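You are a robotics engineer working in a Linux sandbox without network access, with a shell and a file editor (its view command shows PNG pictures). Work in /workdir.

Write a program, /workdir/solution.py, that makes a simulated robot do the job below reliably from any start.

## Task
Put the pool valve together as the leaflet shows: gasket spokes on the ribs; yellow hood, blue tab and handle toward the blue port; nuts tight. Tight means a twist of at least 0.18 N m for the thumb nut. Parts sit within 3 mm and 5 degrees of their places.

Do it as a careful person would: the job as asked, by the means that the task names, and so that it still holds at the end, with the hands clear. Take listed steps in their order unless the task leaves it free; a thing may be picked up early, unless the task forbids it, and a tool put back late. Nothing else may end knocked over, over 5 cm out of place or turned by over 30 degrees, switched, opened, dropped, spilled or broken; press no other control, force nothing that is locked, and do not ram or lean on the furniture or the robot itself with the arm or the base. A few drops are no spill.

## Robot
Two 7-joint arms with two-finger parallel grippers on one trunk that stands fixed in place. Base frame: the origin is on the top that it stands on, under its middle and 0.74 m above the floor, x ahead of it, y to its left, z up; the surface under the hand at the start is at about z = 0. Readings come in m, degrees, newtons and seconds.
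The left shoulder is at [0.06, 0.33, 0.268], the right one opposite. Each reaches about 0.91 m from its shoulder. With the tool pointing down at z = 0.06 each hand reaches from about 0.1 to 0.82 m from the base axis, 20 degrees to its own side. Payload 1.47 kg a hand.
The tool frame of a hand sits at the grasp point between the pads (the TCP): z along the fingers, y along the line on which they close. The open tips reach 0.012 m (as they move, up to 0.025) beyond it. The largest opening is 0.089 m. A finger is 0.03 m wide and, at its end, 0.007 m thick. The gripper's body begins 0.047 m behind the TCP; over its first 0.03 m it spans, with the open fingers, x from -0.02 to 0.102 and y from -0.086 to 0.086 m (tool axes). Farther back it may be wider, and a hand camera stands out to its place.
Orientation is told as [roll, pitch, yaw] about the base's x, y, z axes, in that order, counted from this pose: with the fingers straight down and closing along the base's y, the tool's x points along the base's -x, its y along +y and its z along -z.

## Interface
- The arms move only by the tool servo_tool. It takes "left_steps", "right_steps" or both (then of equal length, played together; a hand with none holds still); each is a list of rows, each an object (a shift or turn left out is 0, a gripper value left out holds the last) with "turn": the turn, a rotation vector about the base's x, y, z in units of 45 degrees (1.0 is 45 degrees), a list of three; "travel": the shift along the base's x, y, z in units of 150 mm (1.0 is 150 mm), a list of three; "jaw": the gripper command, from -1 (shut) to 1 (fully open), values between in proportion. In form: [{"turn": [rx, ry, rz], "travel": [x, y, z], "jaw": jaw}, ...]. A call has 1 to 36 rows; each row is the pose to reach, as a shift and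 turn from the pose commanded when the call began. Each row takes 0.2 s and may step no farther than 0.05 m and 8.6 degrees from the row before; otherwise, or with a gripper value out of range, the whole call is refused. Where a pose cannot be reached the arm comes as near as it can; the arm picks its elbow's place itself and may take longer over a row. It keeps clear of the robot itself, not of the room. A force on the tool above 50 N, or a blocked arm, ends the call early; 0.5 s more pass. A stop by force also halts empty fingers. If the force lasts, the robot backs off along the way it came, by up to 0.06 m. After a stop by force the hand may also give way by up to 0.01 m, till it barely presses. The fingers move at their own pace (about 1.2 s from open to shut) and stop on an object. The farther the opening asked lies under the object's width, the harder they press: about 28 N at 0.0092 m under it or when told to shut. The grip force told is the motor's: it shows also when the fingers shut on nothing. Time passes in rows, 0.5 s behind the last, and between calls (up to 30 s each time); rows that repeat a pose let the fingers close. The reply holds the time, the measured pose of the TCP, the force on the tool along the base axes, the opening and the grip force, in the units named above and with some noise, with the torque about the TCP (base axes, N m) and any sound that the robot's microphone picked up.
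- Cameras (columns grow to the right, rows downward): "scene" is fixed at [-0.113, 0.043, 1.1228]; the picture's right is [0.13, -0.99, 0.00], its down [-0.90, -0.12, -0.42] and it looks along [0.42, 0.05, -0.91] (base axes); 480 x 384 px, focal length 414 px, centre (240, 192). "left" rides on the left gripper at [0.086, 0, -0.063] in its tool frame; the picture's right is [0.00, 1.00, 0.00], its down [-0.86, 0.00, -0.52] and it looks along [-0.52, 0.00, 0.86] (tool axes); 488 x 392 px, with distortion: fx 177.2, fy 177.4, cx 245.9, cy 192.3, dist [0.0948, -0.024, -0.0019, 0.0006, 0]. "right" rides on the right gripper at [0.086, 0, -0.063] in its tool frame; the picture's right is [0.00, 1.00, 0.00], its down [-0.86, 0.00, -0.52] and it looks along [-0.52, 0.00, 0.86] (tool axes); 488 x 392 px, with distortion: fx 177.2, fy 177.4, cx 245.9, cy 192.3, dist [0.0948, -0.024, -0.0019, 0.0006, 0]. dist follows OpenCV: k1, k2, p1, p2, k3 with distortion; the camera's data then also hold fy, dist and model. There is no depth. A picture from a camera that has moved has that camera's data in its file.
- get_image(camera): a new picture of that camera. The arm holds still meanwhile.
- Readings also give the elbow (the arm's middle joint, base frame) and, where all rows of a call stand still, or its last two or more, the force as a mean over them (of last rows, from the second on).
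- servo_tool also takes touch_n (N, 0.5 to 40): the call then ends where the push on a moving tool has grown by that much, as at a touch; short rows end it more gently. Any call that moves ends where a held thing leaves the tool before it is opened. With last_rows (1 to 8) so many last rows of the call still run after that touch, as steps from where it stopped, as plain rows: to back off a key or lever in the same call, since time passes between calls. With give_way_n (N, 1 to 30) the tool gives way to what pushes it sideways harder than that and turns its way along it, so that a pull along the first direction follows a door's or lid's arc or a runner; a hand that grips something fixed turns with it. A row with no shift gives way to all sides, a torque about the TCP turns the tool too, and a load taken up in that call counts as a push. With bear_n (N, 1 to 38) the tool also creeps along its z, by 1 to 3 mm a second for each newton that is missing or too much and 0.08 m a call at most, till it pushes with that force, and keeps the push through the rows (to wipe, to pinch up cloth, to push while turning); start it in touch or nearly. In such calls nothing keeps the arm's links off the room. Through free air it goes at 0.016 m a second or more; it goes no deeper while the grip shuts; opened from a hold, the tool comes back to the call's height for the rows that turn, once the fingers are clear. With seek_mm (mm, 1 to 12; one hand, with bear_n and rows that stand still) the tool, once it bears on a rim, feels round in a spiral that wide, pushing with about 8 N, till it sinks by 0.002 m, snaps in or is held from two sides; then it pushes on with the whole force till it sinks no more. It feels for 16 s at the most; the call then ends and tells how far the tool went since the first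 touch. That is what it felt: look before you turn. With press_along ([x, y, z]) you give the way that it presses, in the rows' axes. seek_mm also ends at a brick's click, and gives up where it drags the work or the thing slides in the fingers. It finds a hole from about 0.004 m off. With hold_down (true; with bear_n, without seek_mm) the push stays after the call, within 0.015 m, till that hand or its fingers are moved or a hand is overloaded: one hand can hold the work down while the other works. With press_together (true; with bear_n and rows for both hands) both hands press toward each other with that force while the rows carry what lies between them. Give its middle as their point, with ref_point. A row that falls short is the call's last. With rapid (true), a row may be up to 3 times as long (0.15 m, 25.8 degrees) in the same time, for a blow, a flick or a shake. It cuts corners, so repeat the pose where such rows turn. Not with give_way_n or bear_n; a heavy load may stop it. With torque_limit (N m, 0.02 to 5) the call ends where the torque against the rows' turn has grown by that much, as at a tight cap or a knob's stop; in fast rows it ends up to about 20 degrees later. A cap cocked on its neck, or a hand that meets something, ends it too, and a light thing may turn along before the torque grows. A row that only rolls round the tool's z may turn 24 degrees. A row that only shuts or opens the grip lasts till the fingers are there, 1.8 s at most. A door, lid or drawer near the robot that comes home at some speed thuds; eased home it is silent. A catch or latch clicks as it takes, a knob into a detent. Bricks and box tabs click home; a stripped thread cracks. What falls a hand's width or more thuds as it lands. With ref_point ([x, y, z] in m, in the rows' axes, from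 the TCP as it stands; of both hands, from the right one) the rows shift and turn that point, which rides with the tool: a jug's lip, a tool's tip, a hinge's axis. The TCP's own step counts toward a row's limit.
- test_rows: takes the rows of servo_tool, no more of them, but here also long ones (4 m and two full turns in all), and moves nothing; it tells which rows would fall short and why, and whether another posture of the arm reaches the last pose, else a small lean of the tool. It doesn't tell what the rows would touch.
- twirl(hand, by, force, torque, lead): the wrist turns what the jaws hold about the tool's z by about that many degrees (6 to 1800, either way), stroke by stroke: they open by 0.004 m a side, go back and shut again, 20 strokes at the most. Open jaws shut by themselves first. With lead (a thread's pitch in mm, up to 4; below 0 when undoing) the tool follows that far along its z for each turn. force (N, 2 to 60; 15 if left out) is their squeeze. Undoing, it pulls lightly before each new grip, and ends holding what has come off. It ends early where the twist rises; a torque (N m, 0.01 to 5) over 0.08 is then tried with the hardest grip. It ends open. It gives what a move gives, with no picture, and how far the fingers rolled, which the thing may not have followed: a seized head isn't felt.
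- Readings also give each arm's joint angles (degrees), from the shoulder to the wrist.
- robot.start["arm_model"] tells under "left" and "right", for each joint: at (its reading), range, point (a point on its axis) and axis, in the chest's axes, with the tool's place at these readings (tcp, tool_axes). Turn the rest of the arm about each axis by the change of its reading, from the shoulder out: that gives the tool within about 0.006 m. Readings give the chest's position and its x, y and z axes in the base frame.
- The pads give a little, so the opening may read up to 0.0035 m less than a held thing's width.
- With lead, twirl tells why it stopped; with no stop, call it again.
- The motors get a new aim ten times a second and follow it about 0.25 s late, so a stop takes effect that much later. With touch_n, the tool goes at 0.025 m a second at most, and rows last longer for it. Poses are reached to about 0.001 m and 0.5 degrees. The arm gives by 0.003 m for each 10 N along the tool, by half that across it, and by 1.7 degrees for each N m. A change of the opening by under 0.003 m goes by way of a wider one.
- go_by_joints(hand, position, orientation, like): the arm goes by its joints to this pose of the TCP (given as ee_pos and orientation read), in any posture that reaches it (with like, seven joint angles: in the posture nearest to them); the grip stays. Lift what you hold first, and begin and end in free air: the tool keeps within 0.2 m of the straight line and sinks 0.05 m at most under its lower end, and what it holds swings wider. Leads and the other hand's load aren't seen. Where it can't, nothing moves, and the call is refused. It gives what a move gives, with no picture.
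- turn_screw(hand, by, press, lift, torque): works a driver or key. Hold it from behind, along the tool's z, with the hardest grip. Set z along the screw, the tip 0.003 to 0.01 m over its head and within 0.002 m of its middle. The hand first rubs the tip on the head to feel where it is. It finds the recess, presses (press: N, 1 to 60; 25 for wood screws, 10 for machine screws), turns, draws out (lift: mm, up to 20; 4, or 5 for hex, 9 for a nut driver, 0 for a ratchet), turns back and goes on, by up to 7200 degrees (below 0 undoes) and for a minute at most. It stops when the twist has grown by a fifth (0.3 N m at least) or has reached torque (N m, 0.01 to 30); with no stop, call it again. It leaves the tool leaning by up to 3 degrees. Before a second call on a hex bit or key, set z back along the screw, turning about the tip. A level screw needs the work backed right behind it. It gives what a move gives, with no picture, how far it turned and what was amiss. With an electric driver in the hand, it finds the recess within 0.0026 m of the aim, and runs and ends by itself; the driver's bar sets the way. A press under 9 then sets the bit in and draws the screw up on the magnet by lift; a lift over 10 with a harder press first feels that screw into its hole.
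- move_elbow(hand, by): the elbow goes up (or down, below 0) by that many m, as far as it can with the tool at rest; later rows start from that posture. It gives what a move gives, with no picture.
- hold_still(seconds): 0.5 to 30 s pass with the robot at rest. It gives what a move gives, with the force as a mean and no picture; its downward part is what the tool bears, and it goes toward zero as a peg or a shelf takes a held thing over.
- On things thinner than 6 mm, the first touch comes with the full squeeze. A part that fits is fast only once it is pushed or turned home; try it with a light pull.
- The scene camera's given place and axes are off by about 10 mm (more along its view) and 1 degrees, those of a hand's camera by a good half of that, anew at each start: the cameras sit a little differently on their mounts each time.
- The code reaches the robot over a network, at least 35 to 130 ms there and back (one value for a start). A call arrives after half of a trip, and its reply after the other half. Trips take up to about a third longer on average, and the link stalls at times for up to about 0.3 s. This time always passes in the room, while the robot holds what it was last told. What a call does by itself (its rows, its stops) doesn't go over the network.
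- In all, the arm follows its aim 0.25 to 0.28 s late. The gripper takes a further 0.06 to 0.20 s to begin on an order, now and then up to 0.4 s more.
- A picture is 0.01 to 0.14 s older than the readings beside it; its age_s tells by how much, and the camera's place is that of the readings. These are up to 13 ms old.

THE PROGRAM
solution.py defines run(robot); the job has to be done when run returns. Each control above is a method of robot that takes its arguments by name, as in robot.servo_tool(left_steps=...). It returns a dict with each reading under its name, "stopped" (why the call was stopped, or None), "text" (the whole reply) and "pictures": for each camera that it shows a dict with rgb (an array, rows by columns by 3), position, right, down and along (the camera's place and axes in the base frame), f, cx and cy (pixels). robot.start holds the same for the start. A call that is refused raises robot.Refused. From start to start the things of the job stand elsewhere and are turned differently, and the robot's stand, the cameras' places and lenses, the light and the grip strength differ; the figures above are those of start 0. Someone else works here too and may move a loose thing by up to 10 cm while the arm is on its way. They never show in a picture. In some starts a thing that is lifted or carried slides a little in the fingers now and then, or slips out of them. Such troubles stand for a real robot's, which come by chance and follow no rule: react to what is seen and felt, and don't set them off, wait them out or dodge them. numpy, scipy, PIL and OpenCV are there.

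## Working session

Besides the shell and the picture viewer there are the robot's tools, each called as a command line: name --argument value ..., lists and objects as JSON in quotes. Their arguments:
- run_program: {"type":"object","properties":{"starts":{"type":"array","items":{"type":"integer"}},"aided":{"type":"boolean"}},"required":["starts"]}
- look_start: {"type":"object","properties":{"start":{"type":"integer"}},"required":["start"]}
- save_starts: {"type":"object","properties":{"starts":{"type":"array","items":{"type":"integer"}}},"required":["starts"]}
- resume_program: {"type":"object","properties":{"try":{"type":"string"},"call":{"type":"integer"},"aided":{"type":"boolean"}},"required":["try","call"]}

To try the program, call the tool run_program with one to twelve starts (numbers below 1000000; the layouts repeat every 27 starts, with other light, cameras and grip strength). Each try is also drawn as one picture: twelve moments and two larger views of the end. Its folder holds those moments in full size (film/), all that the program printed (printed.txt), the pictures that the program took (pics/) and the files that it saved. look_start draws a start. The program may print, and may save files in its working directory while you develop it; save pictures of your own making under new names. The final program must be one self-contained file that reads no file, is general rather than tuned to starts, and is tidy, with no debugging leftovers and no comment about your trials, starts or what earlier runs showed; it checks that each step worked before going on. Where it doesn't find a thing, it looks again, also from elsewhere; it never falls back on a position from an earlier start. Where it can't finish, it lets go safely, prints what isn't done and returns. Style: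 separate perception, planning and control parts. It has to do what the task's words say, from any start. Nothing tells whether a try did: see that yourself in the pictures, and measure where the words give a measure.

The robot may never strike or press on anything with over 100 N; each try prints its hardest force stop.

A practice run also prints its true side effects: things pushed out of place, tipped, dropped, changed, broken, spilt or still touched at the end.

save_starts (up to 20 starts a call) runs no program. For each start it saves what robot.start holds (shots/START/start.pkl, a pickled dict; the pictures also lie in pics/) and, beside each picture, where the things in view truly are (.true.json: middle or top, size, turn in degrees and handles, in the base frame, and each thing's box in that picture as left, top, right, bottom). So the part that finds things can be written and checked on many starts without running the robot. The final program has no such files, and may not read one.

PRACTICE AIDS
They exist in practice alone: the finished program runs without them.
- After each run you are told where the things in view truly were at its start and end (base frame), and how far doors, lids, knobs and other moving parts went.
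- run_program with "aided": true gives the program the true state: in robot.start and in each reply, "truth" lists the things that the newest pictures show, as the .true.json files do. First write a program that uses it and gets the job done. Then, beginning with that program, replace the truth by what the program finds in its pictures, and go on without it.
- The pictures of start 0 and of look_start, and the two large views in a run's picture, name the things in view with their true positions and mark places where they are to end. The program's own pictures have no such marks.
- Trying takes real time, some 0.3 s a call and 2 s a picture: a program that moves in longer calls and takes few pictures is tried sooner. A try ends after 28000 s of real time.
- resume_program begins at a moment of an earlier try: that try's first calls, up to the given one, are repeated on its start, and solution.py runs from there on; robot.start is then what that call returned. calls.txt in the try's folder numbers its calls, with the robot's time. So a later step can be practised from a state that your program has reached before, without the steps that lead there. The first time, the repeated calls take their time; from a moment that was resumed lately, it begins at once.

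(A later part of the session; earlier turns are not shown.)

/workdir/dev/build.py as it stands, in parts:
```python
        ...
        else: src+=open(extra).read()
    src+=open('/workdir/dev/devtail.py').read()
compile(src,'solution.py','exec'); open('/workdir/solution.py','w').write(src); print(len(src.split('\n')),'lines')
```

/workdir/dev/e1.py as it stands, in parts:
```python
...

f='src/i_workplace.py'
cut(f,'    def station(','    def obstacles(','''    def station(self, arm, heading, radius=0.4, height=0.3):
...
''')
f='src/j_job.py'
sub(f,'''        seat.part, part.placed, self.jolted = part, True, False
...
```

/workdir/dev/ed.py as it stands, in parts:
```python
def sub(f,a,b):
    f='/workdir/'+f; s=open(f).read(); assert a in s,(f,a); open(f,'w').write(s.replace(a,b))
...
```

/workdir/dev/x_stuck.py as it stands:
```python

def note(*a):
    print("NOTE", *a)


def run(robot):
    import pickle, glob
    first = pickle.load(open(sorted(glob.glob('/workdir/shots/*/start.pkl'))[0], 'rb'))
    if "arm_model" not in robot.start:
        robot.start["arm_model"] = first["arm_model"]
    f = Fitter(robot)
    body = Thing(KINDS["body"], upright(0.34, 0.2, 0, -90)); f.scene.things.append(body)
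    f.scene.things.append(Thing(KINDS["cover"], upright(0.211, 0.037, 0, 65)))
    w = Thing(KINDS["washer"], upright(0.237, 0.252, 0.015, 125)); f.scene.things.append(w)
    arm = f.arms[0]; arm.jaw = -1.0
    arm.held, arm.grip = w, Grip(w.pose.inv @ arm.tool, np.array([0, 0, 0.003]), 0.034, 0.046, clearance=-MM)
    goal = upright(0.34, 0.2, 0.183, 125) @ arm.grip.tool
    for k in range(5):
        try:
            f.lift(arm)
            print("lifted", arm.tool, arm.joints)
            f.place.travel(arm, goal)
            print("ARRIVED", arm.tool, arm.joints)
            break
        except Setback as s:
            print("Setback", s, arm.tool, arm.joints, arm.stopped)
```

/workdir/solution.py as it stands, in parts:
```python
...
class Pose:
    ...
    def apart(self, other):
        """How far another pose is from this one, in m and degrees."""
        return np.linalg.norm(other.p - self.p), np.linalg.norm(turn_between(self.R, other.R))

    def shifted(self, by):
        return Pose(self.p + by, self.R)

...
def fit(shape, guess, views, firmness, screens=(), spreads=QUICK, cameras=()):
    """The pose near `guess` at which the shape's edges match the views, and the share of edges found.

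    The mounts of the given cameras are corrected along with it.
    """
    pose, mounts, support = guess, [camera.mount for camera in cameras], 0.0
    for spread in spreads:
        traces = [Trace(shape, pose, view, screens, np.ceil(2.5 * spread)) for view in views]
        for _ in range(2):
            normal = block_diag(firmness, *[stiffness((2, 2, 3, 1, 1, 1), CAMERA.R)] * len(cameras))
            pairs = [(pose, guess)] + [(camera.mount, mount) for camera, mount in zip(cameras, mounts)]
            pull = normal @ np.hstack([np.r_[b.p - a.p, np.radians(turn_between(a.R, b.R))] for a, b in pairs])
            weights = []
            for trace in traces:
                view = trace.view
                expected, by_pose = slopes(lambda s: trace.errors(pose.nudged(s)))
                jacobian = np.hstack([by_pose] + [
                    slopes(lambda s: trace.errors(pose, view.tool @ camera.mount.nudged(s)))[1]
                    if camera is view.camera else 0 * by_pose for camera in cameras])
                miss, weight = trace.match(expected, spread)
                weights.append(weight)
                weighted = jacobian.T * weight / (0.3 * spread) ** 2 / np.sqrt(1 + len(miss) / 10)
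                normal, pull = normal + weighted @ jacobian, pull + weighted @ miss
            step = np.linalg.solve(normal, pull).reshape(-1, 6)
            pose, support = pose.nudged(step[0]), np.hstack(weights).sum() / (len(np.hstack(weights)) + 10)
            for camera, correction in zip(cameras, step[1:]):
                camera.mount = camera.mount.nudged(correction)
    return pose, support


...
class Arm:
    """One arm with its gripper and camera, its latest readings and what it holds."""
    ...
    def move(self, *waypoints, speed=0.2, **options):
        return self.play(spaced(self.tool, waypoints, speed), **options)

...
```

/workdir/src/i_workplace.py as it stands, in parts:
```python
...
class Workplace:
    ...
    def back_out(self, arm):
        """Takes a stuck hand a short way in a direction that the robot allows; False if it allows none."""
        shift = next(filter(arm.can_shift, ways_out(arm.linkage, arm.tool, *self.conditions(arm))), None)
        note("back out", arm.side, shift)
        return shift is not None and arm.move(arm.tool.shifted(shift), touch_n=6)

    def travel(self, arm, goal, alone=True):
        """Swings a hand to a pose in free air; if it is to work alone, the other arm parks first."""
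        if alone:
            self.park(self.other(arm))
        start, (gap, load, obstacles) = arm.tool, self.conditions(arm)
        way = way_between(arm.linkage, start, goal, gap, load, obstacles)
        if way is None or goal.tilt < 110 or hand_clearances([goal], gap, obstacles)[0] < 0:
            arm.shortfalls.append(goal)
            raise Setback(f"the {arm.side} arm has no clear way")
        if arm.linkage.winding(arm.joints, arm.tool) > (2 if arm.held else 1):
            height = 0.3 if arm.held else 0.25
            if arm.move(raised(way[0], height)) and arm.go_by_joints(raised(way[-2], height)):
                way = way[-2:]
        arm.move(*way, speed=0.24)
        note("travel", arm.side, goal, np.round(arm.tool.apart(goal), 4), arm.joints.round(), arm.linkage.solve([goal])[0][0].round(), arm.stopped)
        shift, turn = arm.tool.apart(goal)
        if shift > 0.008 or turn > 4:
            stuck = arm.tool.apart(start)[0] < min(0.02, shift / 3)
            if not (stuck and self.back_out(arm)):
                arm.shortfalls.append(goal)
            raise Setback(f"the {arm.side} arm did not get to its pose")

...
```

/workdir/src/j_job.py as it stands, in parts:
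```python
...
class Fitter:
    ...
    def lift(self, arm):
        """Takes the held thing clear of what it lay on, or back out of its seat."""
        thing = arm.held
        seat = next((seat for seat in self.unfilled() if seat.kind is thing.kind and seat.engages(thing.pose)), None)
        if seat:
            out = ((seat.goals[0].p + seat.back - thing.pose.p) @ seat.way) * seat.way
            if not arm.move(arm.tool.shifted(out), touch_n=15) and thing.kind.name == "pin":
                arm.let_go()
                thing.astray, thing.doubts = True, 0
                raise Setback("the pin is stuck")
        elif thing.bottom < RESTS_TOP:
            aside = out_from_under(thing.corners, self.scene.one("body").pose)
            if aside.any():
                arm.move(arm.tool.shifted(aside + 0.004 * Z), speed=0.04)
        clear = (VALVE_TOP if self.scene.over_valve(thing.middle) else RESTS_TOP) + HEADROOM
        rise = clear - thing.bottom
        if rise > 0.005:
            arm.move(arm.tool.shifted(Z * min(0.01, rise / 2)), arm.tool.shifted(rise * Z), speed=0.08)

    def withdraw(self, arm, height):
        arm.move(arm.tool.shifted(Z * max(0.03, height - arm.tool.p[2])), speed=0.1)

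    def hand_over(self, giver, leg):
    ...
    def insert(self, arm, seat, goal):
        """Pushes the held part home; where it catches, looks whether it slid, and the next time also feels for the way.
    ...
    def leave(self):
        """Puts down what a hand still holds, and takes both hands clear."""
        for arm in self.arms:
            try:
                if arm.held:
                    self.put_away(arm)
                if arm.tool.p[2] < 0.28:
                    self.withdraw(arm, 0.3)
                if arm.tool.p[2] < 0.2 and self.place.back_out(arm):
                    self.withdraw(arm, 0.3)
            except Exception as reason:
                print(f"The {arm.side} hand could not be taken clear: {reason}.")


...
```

```bash
cd /workdir; cat runs/049_start263/calls.txt | tail -8; cat > dev/x_verbose.py <<'EOF'

_read = Arm.read
def read(self, reply):
    if self.side == "left":
        print("  READ", reply["stopped"], [l for l in reply["text"].split("\n") if not l.startswith(("right", "chest", "left_ori", "left_finger", "left_grip"))])
    return _read(self, reply)
Arm.read = read
EOF
cat cand_v5.py dev/x_stuck.py dev/x_verbose.py > solution.py
```

```text
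121 218.4 s servo_tool
122 219.3 s servo_tool
123 220.1 s servo_tool
124 221.4 s servo_tool
125 222.6 s test_rows
126 225.6 s servo_tool
127 230.5 s servo_tool
128 232.7 s servo_tool
```

resume_program --try "047_start263" --call 122

```text
start 263: the program ran to its end; ended at 232 s after 6 calls; force stops 1, the hardest at 50 N; side effects: valve washer is still touched; picture: runs/050_start263/film.png
truly, at the start (base frame, m): spoked gasket middle [0.444, 0.313, 0.004], turned -89.0 degrees; valve rotor middle [0.227, 0.399, 0.052], turned -169.0 degrees; thrust washer middle [0.238, 0.253, 0.003], turned 125.0 degrees; valve spring middle [0.464, 0.43, 0.012], turned -68.0 degrees; valve cover middle [0.211, 0.037, 0.021], turned 65.0 degrees; valve handle middle [0.643, -0.171, 0.013], turned 123.0 degrees; handle pin middle [0.512, -0.093, 0.018], turned -111.0 degrees; thumb nut middle [0.413, -0.082, 0.009], turned 63.0 degrees; thumb nut middle [0.399, -0.307, 0.009], turned 147.0 degrees; thumb nut middle [0.274, -0.161, 0.009], turned -128.0 degrees; thumb nut middle [0.13, -0.221, 0.009], turned -55.0 degrees; pin holder middle [0.512, -0.093, 0.009], turned -111.0 degrees; handle rest middle [0.48, 0.026, 0.017], turned -90.0 degrees; leaflet middle [0.634, 0.227, 0.133], turned -88.0 degrees; gasket rest middle [0.34, 0.41, 0.006], turned -90.0 degrees
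truly, at the end (base frame, m): valve rotor middle [0.34, 0.201, 0.097], turned -90.0 degrees; thrust washer middle [0.34, 0.202, 0.185], turned -107.0 degrees; valve spring middle [0.464, 0.43, 0.012], turned -68.0 degrees; valve cover middle [0.211, 0.037, 0.021], turned 65.0 degrees; valve handle middle [0.643, -0.171, 0.013], turned 123.0 degrees; handle pin middle [0.512, -0.093, 0.018], turned -111.0 degrees; thumb nut middle [0.413, -0.082, 0.009], turned 63.0 degrees; thumb nut middle [0.399, -0.307, 0.009], turned 147.0 degrees; thumb nut middle [0.274, -0.161, 0.009], turned -128.0 degrees; thumb nut middle [0.13, -0.221, 0.009], turned -55.0 degrees; gasket rest middle [0.34, 0.41, 0.006], turned -90.0 degrees; handle rest middle [0.48, 0.026, 0.017], turned -90.0 degrees; leaflet middle [0.634, 0.227, 0.133], turned -88.0 degrees; pin holder middle [0.512, -0.093, 0.009], turned -111.0 degrees; rotor rest middle [0.34, 0.56, 0.011], turned -90.0 degrees
ft_joint angles: [19.3, -29.7, -45.7, 181.3, 27.9, 38.8, 45.8]', 'left_elbow: [-0.0362, 0.4054, 0.541]', "left hand out of reach, approached as far as the arm can: row 1 (row 1: the arm would meet the robot's body; short by 0.007 m and 0.0 degrees)", "left joints allow a turn about the tool's z of: [220.0, 0.0]"]
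lifted <<run_path>.Pose object at 0x7f885a3bf470> [ 19.3 -29.7 -45.7 181.3  27.9  38.8  45.8]
  READ stopped in row 4 (left hand): the force on the tool passed its limit at 50 N (the readings are from after the stop); the commanded pose is now the measured one ['clock: 221.5', 'left_ee_pos: [0.2331, 0.2582, 0.0518]', 'left_contact_force: [2.5, -4.3, -2.3]', 'left_torque: [0.13, 0.3, -0.26]', 'left_joint angles: [17.6, -32.0, -42.5, 180.5, 21.9, 42.7, 42.3]', 'left_elbow: [-0.0475, 0.4013, 0.5372]', "left joints allow a turn about the tool's z of: [250.0, -50.0]", 'stops so far: 1, the hardest at 50 N', 'stopped in row 4 (left hand): the force on the tool passed its limit at 50 N (the readings are from after the stop); the commanded pose is now the measured one']
  READ None ['clock: 225.1', 'left_ee_pos: [0.2348, 0.2943, 0.0991]', 'left_contact_force: [0.1, 0.5, -0.3]', 'left_torque: [-0.01, 0.01, -0.02]', 'left_joint angles: [2.7, -41.2, -37.7, 175.2, 11.3, 60.5, 47.6]', 'left_elbow: [-0.0988, 0.3709, 0.5139]', "left joints allow a turn about the tool's z of: [280.0, -150.0]", 'stops so far: 1, the hardest at 50 N']
Setback the left arm did not get to its pose <<run_path>.Pose object at 0x7f885a3be330> [  2.7 -41.2 -37.7 175.2  11.3  60.5  47.6] None
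lifted <<run_path>.Pose object at 0x7f885a3be330> [  2.7 -41.2 -37.7 175.2  11.3  60.5  47.6]
  READ None ['clock: 230.0', 'left_ee_pos: [0.2927, 0.2859, 0.1791]', 'left_contact_force: [0.2, 0.1, -0.5]', 'left_torque: [-0.03, 0.01, 0.03]', 'left_joint angles: [48.8, -41.2, -16.4, 158.9, -31.9, 76.4, -35.6]', 'left_elbow: [-0.0326, 0.4603, 0.522]', "left joints allow a turn about the tool's z of: [190.0, -280.0]", 'stops so far: 1, the hardest at 50 N']
  READ None ['clock: 232.2', 'left_ee_pos: [0.3334, 0.1978, 0.2124]', 'left_contact_force: [-0.5, 0.3, 0.7]', 'left_torque: [0.01, -0.03, 0.0]', 'left_joint angles: [62.9, -37.8, -8.7, 158.8, -50.2, 69.5, -65.8]', 'left_elbow: [0.0041, 0.4563, 0.5312]', "left joints allow a turn about the tool's z of: [120.0, -330.0]", 'stops so far: 1, the hardest at 50 N']
ARRIVED <<run_path>.Pose object at 0x7f885a3bfdd0> [ 62.9 -37.8  -8.7 158.8 -50.2  69.5 -65.8]
```

```bash
cd /workdir; cat runs/050_start263/printed.txt | cut -c1-700
```

```text
  READ None ['clock: 219.3', 'left_ee_pos: [0.2375, 0.2593, 0.044]', 'left_contact_force: [-0.5, 0.6, 0.5]', 'left_torque: [-0.02, 0.01, -0.01]', 'left_joint angles: [19.3, -29.7, -45.7, 181.3, 27.9, 38.8, 45.8]', 'left_elbow: [-0.0362, 0.4054, 0.541]', "left hand out of reach, approached as far as the arm can: row 1 (row 1: the arm would meet the robot's body; short by 0.007 m and 0.0 degrees)", "left joints allow a turn about the tool's z of: [220.0, 0.0]"]
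  READ None ['clock: 220.1', 'left_ee_pos: [0.2375, 0.2593, 0.044]', 'left_contact_force: [-0.4, -0.3, -0.4]', 'left_torque: [0.0, -0.02, 0.0]', 'left_joint angles: [19.3, -29.7, -45.7, 181.3, 27.9, 38.8, 45.8]', 'left_elbow: [-0.0362, 0.4054, 0.541]', "left hand out of reach, approached as far as the arm can: row 1 (row 1: the arm would meet the robot's body; short by 0.007 m and 0.0 degrees)", "left joints allow a turn about the tool's z of: [220.0, 0.0]"]
lifted <<run_path>.Pose object at 0x7f885a3bf470> [ 19.3 -29.7 -45.7 181.3  27.9  38.8  45.8]
  READ stopped in row 4 (left hand): the force on the tool passed its limit at 50 N (the readings are from after the stop); the commanded pose is now the measured one ['clock: 221.5', 'left_ee_pos: [0.2331, 0.2582, 0.0518]', 'left_contact_force: [2.5, -4.3, -2.3]', 'left_torque: [0.13, 0.3, -0.26]', 'left_joint angles: [17.6, -32.0, -42.5, 180.5, 21.9, 42.7, 42.3]', 'left_elbow: [-0.0475, 0.4013, 0.5372]', "left joints allow a turn about the tool's z of: [250.0, -50.0]", 'stops so far: 1, the hardest at 50 N', 'stopped in row 4 (left hand): the force on the tool passed its limit at 50 N (the readings are from after the stop); the commanded pose is now the measured one']
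  READ None ['clock: 225.1', 'left_ee_pos: [0.2348, 0.2943, 0.0991]', 'left_contact_force: [0.1, 0.5, -0.3]', 'left_torque: [-0.01, 0.01, -0.02]', 'left_joint angles: [2.7, -41.2, -37.7, 175.2, 11.3, 60.5, 47.6]', 'left_elbow: [-0.0988, 0.3709, 0.5139]', "left joints allow a turn about the tool's z of: [280.0, -150.0]", 'stops so far: 1, the hardest at 50 N']
Setback the left arm did not get to its pose <<run_path>.Pose object at 0x7f885a3be330> [  2.7 -41.2 -37.7 175.2  11.3  60.5  47.6] None
lifted <<run_path>.Pose object at 0x7f885a3be330> [  2.7 -41.2 -37.7 175.2  11.3  60.5  47.6]
  READ None ['clock: 230.0', 'left_ee_pos: [0.2927, 0.2859, 0.1791]', 'left_contact_force: [0.2, 0.1, -0.5]', 'left_torque: [-0.03, 0.01, 0.03]', 'left_joint angles: [48.8, -41.2, -16.4, 158.9, -31.9, 76.4, -35.6]', 'left_elbow: [-0.0326, 0.4603, 0.522]', "left joints allow a turn about the tool's z of: [190.0, -280.0]", 'stops so far: 1, the hardest at 50 N']
  READ None ['clock: 232.2', 'left_ee_pos: [0.3334, 0.1978, 0.2124]', 'left_contact_force: [-0.5, 0.3, 0.7]', 'left_torque: [0.01, -0.03, 0.0]', 'left_joint angles: [62.9, -37.8, -8.7, 158.8, -50.2, 69.5, -65.8]', 'left_elbow: [0.0041, 0.4563, 0.5312]', "left joints allow a turn about the tool's z of: [120.0, -330.0]", 'stops so far: 1, the hardest at 50 N']
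ARRIVED <<run_path>.Pose object at 0x7f885a3bfdd0> [ 62.9 -37.8  -8.7 158.8 -50.2  69.5 -65.8]
```

```bash
cd /workdir; cat > /tmp/patch6.py <<'EOF'
import sys; sys.path.insert(0, '/workdir/dev')
from ed import sub
sub('src/i_workplace.py', '''    def travel(self, arm, goal, alone=True):''', '''    def go_up(self, arm, by, speed):
        """Takes a hand straight up, and backs it out if the robot allows less than half of that."""
        top = arm.tool.shifted(by * Z)
        if arm.move(top, speed=speed) and arm.tool.apart(top)[0] > max(by / 2, 0.01):
            self.back_out(arm)

    def travel(self, arm, goal, alone=True):''')
sub('src/j_job.py', '''            arm.move(arm.tool.shifted(Z * min(0.01, rise / 2)), arm.tool.shifted(rise * Z), speed=0.08)
''', '''            self.place.go_up(arm, rise, speed=0.08)
''')
sub('src/j_job.py', '''        arm.move(arm.tool.shifted(Z * max(0.03, height - arm.tool.p[2])), speed=0.1)
''', '''        self.place.go_up(arm, max(0.03, height - arm.tool.p[2]), speed=0.1)
''')
sub('src/j_job.py', '''                if arm.tool.p[2] < 0.28:
                    self.withdraw(arm, 0.3)
                if arm.tool.p[2] < 0.2 and self.place.back_out(arm):
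                    self.withdraw(arm, 0.3)
''', '''                for _ in range(2):
                    if arm.tool.p[2] < 0.28:
                        self.withdraw(arm, 0.3)
''')
EOF
python3 /tmp/patch6.py && python3 dev/build.py final && cp solution.py cand_v5.py && python3 dev/unused.py; diff cand_v4.py cand_v5.py; cat cand_v5.py dev/x_stuck.py dev/x_verbose.py > solution.py
```

```text
2507 lines
unused []
undefined []
long []
1251a1252,1257
> def loaded_hand(gap, load):
>     """Centres and radii of balls that cover the gripper and the tool-frame points of what it carries."""
>     centres, radii = hand_balls(round(gap, 3))
>     return np.vstack([centres, load]), np.r_[radii, np.zeros(len(load))]
> 
> 
1266,1271c1272,1273
<     """A way between two tool poses: up, round by the joints as low as is safe, and down.
< 
<     `load` holds tool-frame points of what is carried. Gives the poses on the way, or None if there is no safe one.
<     """
<     centres, radii = hand_balls(round(gap, 3))
<     centres, radii = np.vstack([centres, load]), np.r_[radii, np.zeros(len(load))]
---
>     """The poses of a way between two tool poses: up, round by the joints as low as is safe, and down; else None."""
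>     centres, radii = loaded_hand(gap, load)
1303a1306,1317
> def ways_out(linkage, tool, gap, load, obstacles):
>     """Short clear shifts for a hand that is stuck: back along its fingers, else upward and away from its own base."""
>     centres, radii = loaded_hand(gap, load)
>     outward = unit((drawn_back(tool, 0.15).p - linkage.shoulder) * (1, 1, 0))
>     slants = [unit(rotation(Z, turn) @ outward + rise * Z) for rise in (1, 0.2) for turn in range(0, 360, 45)]
>     for way in [-tool.R[:, 2]] + sorted(slants, key=lambda slant: -slant @ (outward + Z)):
>         line = [tool.shifted(far * way) for far in np.linspace(0, 0.06, 7)]
>         free = clearances(carried(line, centres), radii, obstacles)
>         if free.min() > min(free[0], 0.006) - MM:
>             yield line[-1].p - tool.p
> 
> 
1804a1819,1823
>     def can_shift(self, shift):
>         """Whether the robot says that the tool can go so far in a straight line."""
>         rows = [{"travel": (share * shift / 0.15).tolist()} for share in np.linspace(0.125, 1, 8)]
>         return "fall short" not in self.robot.test_rows(**{self.side + "_steps": rows})["text"]
> 
1918,1919c1937,1938
<     def travel(self, arm, goal, alone=True):
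<         """Swings a hand to a pose in free air; if it is to work alone, the other arm parks first."""
---
>     def conditions(self, arm):
>         """For a move in free air: the fingers' opening, the tool-frame points of the load, and the obstacles."""
1921,1922d1939
<         if alone:
<             self.park(other)
1926c1943,1961
<         way = way_between(arm.linkage, arm.tool, goal, gap, load, obstacles)
---
>         return gap, load, obstacles
> 
>     def back_out(self, arm):
>         """Takes a stuck hand a short way in a direction that the robot allows; False if it allows none."""
>         shift = next(filter(arm.can_shift, ways_out(arm.linkage, arm.tool, *self.conditions(arm))), None)
>         return shift is not None and arm.move(arm.tool.shifted(shift), touch_n=6)
> 
>     def go_up(self, arm, by, speed):
>         """Takes a hand straight up, and backs it out if the robot allows less than half of that."""
>         top = arm.tool.shifted(by * Z)
>         if arm.move(top, speed=speed) and arm.tool.apart(top)[0] > max(by / 2, 0.01):
>             self.back_out(arm)
> 
>     def travel(self, arm, goal, alone=True):
>         """Swings a hand to a pose in free air; if it is to work alone, the other arm parks first."""
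>         if alone:
>             self.park(self.other(arm))
>         start, (gap, load, obstacles) = arm.tool, self.conditions(arm)
>         way = way_between(arm.linkage, start, goal, gap, load, obstacles)
1937c1972,1974
<             arm.shortfalls.append(goal)
---
>             stuck = arm.tool.apart(start)[0] < min(0.02, shift / 3)
>             if not (stuck and self.back_out(arm)):
>                 arm.shortfalls.append(goal)
2170c2207
<             arm.move(arm.tool.shifted(Z * min(0.01, rise / 2)), arm.tool.shifted(rise * Z), speed=0.08)
---
>             self.place.go_up(arm, rise, speed=0.08)
2173c2210
<         arm.move(arm.tool.shifted(Z * max(0.03, height - arm.tool.p[2])), speed=0.1)
---
>         self.place.go_up(arm, max(0.03, height - arm.tool.p[2]), speed=0.1)
2435a2473,2484
>     def put_away(self, arm):
>         """Sets the held thing down on a free spot of the table, or failing that straight below the hand."""
>         with suppress(Setback, self.robot.Refused):
>             self.lift(arm)
>             leg = self.place.routes(arm.held, None).next_leg(arm, arm.grip)
>             if leg:
>                 self.set_down(arm, leg.goal)
>         if arm.held:
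>             with suppress(Setback):
>                 arm.move(arm.tool.shifted(-Z * arm.held.bottom), touch_n=4)
>             arm.let_go()
> 
2441,2451c2490,2493
<                     with suppress(Setback):
<                         self.lift(arm)
<                 if arm.held:
<                     leg = self.place.routes(arm.held, None).next_leg(arm, arm.grip)
<                     if leg:
<                         self.set_down(arm, leg.goal)
<                     else:
<                         arm.move(arm.tool.shifted(-Z * arm.held.bottom), touch_n=4)
<                         arm.let_go()
<                 if arm.tool.p[2] < 0.28:
<                     self.withdraw(arm, 0.3)
---
>                     self.put_away(arm)
>                 for _ in range(2):
>                     if arm.tool.p[2] < 0.28:
>                         self.withdraw(arm, 0.3)
```

resume_program --try "047_start263" --call 122

```text
start 263: the program ran to its end; ended at 231 s after 5 calls; force stops 0; side effects: valve washer is still touched; picture: runs/051_start263/film.png
truly, at the start (base frame, m): spoked gasket middle [0.444, 0.313, 0.004], turned -89.0 degrees; valve rotor middle [0.227, 0.399, 0.052], turned -169.0 degrees; thrust washer middle [0.238, 0.253, 0.003], turned 125.0 degrees; valve spring middle [0.464, 0.43, 0.012], turned -68.0 degrees; valve cover middle [0.211, 0.037, 0.021], turned 65.0 degrees; valve handle middle [0.643, -0.171, 0.013], turned 123.0 degrees; handle pin middle [0.512, -0.093, 0.018], turned -111.0 degrees; thumb nut middle [0.413, -0.082, 0.009], turned 63.0 degrees; thumb nut middle [0.399, -0.307, 0.009], turned 147.0 degrees; thumb nut middle [0.274, -0.161, 0.009], turned -128.0 degrees; thumb nut middle [0.13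, -0.221, 0.009], turned -55.0 degrees; pin holder middle [0.512, -0.093, 0.009], turned -111.0 degrees; handle rest middle [0.48, 0.026, 0.017], turned -90.0 degrees; leaflet middle [0.634, 0.227, 0.133], turned -88.0 degrees; gasket rest middle [0.34, 0.41, 0.006], turned -90.0 degrees
truly, at the end (base frame, m): valve rotor middle [0.34, 0.201, 0.097], turned -90.0 degrees; thrust washer middle [0.34, 0.202, 0.187], turned -110.0 degrees; valve spring middle [0.464, 0.43, 0.012], turned -68.0 degrees; valve cover middle [0.211, 0.037, 0.021], turned 65.0 degrees; valve handle middle [0.643, -0.171, 0.013], turned 123.0 degrees; handle pin middle [0.512, -0.093, 0.018], turned -111.0 degrees; thumb nut middle [0.413, -0.082, 0.009], turned 63.0 degrees; thumb nut middle [0.399, -0.307, 0.009], turned 147.0 degrees; thumb nut middle [0.274, -0.161, 0.009], turned -128.0 degrees; thumb nut middle [0.13, -0.221, 0.009], turned -55.0 degrees; gasket rest middle [0.34, 0.41, 0.006], turned -90.0 degrees; handle rest middle [0.48, 0.026, 0.017], turned -90.0 degrees; leaflet middle [0.634, 0.227, 0.133], turned -88.0 degrees; pin holder middle [0.512, -0.093, 0.009], turned -111.0 degrees; rotor rest middle [0.34, 0.56, 0.011], turned -90.0 degrees
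  READ None ['clock: 219.3', 'left_ee_pos: [0.2375, 0.2593, 0.044]', 'left_contact_force: [-0.5, 0.6, 0.5]', 'left_torque: [-0.02, 0.01, -0.01]', 'left_joint angles: [19.3, -29.7, -45.7, 181.3, 27.9, 38.8, 45.8]', 'left_elbow: [-0.0362, 0.4054, 0.541]', "left hand out of reach, approached as far as the arm can: row 1 (row 1: the arm would meet the robot's body; short by 0.007 m and 0.0 degrees)", "left joints allow a turn about the tool's z of: [220.0, 0.0]"]
  READ None ['clock: 220.1', 'left_ee_pos: [0.2375, 0.2593, 0.044]', 'left_contact_force: [-0.4, -0.3, -0.4]', 'left_torque: [0.0, -0.02, 0.0]', 'left_joint angles: [19.3, -29.7, -45.7, 181.3, 27.9, 38.8, 45.8]', 'left_elbow: [-0.0362, 0.4054, 0.541]', "left hand out of reach, approached as far as the arm can: row 1 (row 1: the arm would meet the robot's body; short by 0.007 m and 0.0 degrees)", "left joints allow a turn about the tool's z of: [220.0, 0.0]"]
  READ None ['clock: 223.3', 'left_ee_pos: [0.237, 0.2973, 0.0877]', 'left_contact_force: [0.0, -0.5, -0.1]', 'left_torque: [-0.01, 0.02, 0.0]', 'left_joint angles: [0.6, -38.7, -39.4, 176.8, 14.0, 57.0, 52.3]', 'left_elbow: [-0.0925, 0.3653, 0.5222]', "left joints allow a turn about the tool's z of: [250.0, -80.0]"]
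lifted <<run_path>.Pose object at 0x7fe919202510> [  0.6 -38.7 -39.4 176.8  14.   57.   52.3]
  READ None ['clock: 228.4', 'left_ee_pos: [0.2852, 0.289, 0.1775]', 'left_contact_force: [-0.1, 0.4, -0.3]', 'left_torque: [0.0, -0.01, -0.03]', 'left_joint angles: [47.4, -41.7, -17.0, 158.8, -29.4, 77.2, -31.8]', 'left_elbow: [-0.0338, 0.4569, 0.5179]', "left joints allow a turn about the tool's z of: [200.0, -280.0]"]
  READ None ['clock: 230.9', 'left_ee_pos: [0.3339, 0.1979, 0.2131]', 'left_contact_force: [0.2, 0.1, -0.4]', 'left_torque: [-0.03, 0.01, 0.03]', 'left_joint angles: [62.8, -38.1, -8.8, 158.8, -50.1, 69.5, -66.1]', 'left_elbow: [0.0061, 0.4564, 0.5343]', "left joints allow a turn about the tool's z of: [120.0, -330.0]"]
ARRIVED <<run_path>.Pose object at 0x7fe919223e90> [ 62.8 -38.1  -8.8 158.8 -50.1  69.5 -66.1]
```

```bash
cd /workdir; cp cand_v5.py solution.py; cat $(ls -d runs/*_start263 | tail -1)/printed.txt | cut -c1-330
```

```text
  READ None ['clock: 219.3', 'left_ee_pos: [0.2375, 0.2593, 0.044]', 'left_contact_force: [-0.5, 0.6, 0.5]', 'left_torque: [-0.02, 0.01, -0.01]', 'left_joint angles: [19.3, -29.7, -45.7, 181.3, 27.9, 38.8, 45.8]', 'left_elbow: [-0.0362, 0.4054, 0.541]', "left hand out of reach, approached as far as the arm can: row 1 (row 1: the
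  READ None ['clock: 220.1', 'left_ee_pos: [0.2375, 0.2593, 0.044]', 'left_contact_force: [-0.4, -0.3, -0.4]', 'left_torque: [0.0, -0.02, 0.0]', 'left_joint angles: [19.3, -29.7, -45.7, 181.3, 27.9, 38.8, 45.8]', 'left_elbow: [-0.0362, 0.4054, 0.541]', "left hand out of reach, approached as far as the arm can: row 1 (row 1: the 
  READ None ['clock: 223.3', 'left_ee_pos: [0.237, 0.2973, 0.0877]', 'left_contact_force: [0.0, -0.5, -0.1]', 'left_torque: [-0.01, 0.02, 0.0]', 'left_joint angles: [0.6, -38.7, -39.4, 176.8, 14.0, 57.0, 52.3]', 'left_elbow: [-0.0925, 0.3653, 0.5222]', "left joints allow a turn about the tool's z of: [250.0, -80.0]"]
lifted <<run_path>.Pose object at 0x7fe919202510> [  0.6 -38.7 -39.4 176.8  14.   57.   52.3]
  READ None ['clock: 228.4', 'left_ee_pos: [0.2852, 0.289, 0.1775]', 'left_contact_force: [-0.1, 0.4, -0.3]', 'left_torque: [0.0, -0.01, -0.03]', 'left_joint angles: [47.4, -41.7, -17.0, 158.8, -29.4, 77.2, -31.8]', 'left_elbow: [-0.0338, 0.4569, 0.5179]', "left joints allow a turn about the tool's z of: [200.0, -280.0]"]
  READ None ['clock: 230.9', 'left_ee_pos: [0.3339, 0.1979, 0.2131]', 'left_contact_force: [0.2, 0.1, -0.4]', 'left_torque: [-0.03, 0.01, 0.03]', 'left_joint angles: [62.8, -38.1, -8.8, 158.8, -50.1, 69.5, -66.1]', 'left_elbow: [0.0061, 0.4564, 0.5343]', "left joints allow a turn about the tool's z of: [120.0, -330.0]"]
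ARRIVED <<run_path>.Pose object at 0x7fe919223e90> [ 62.8 -38.1  -8.8 158.8 -50.1  69.5 -66.1]
```

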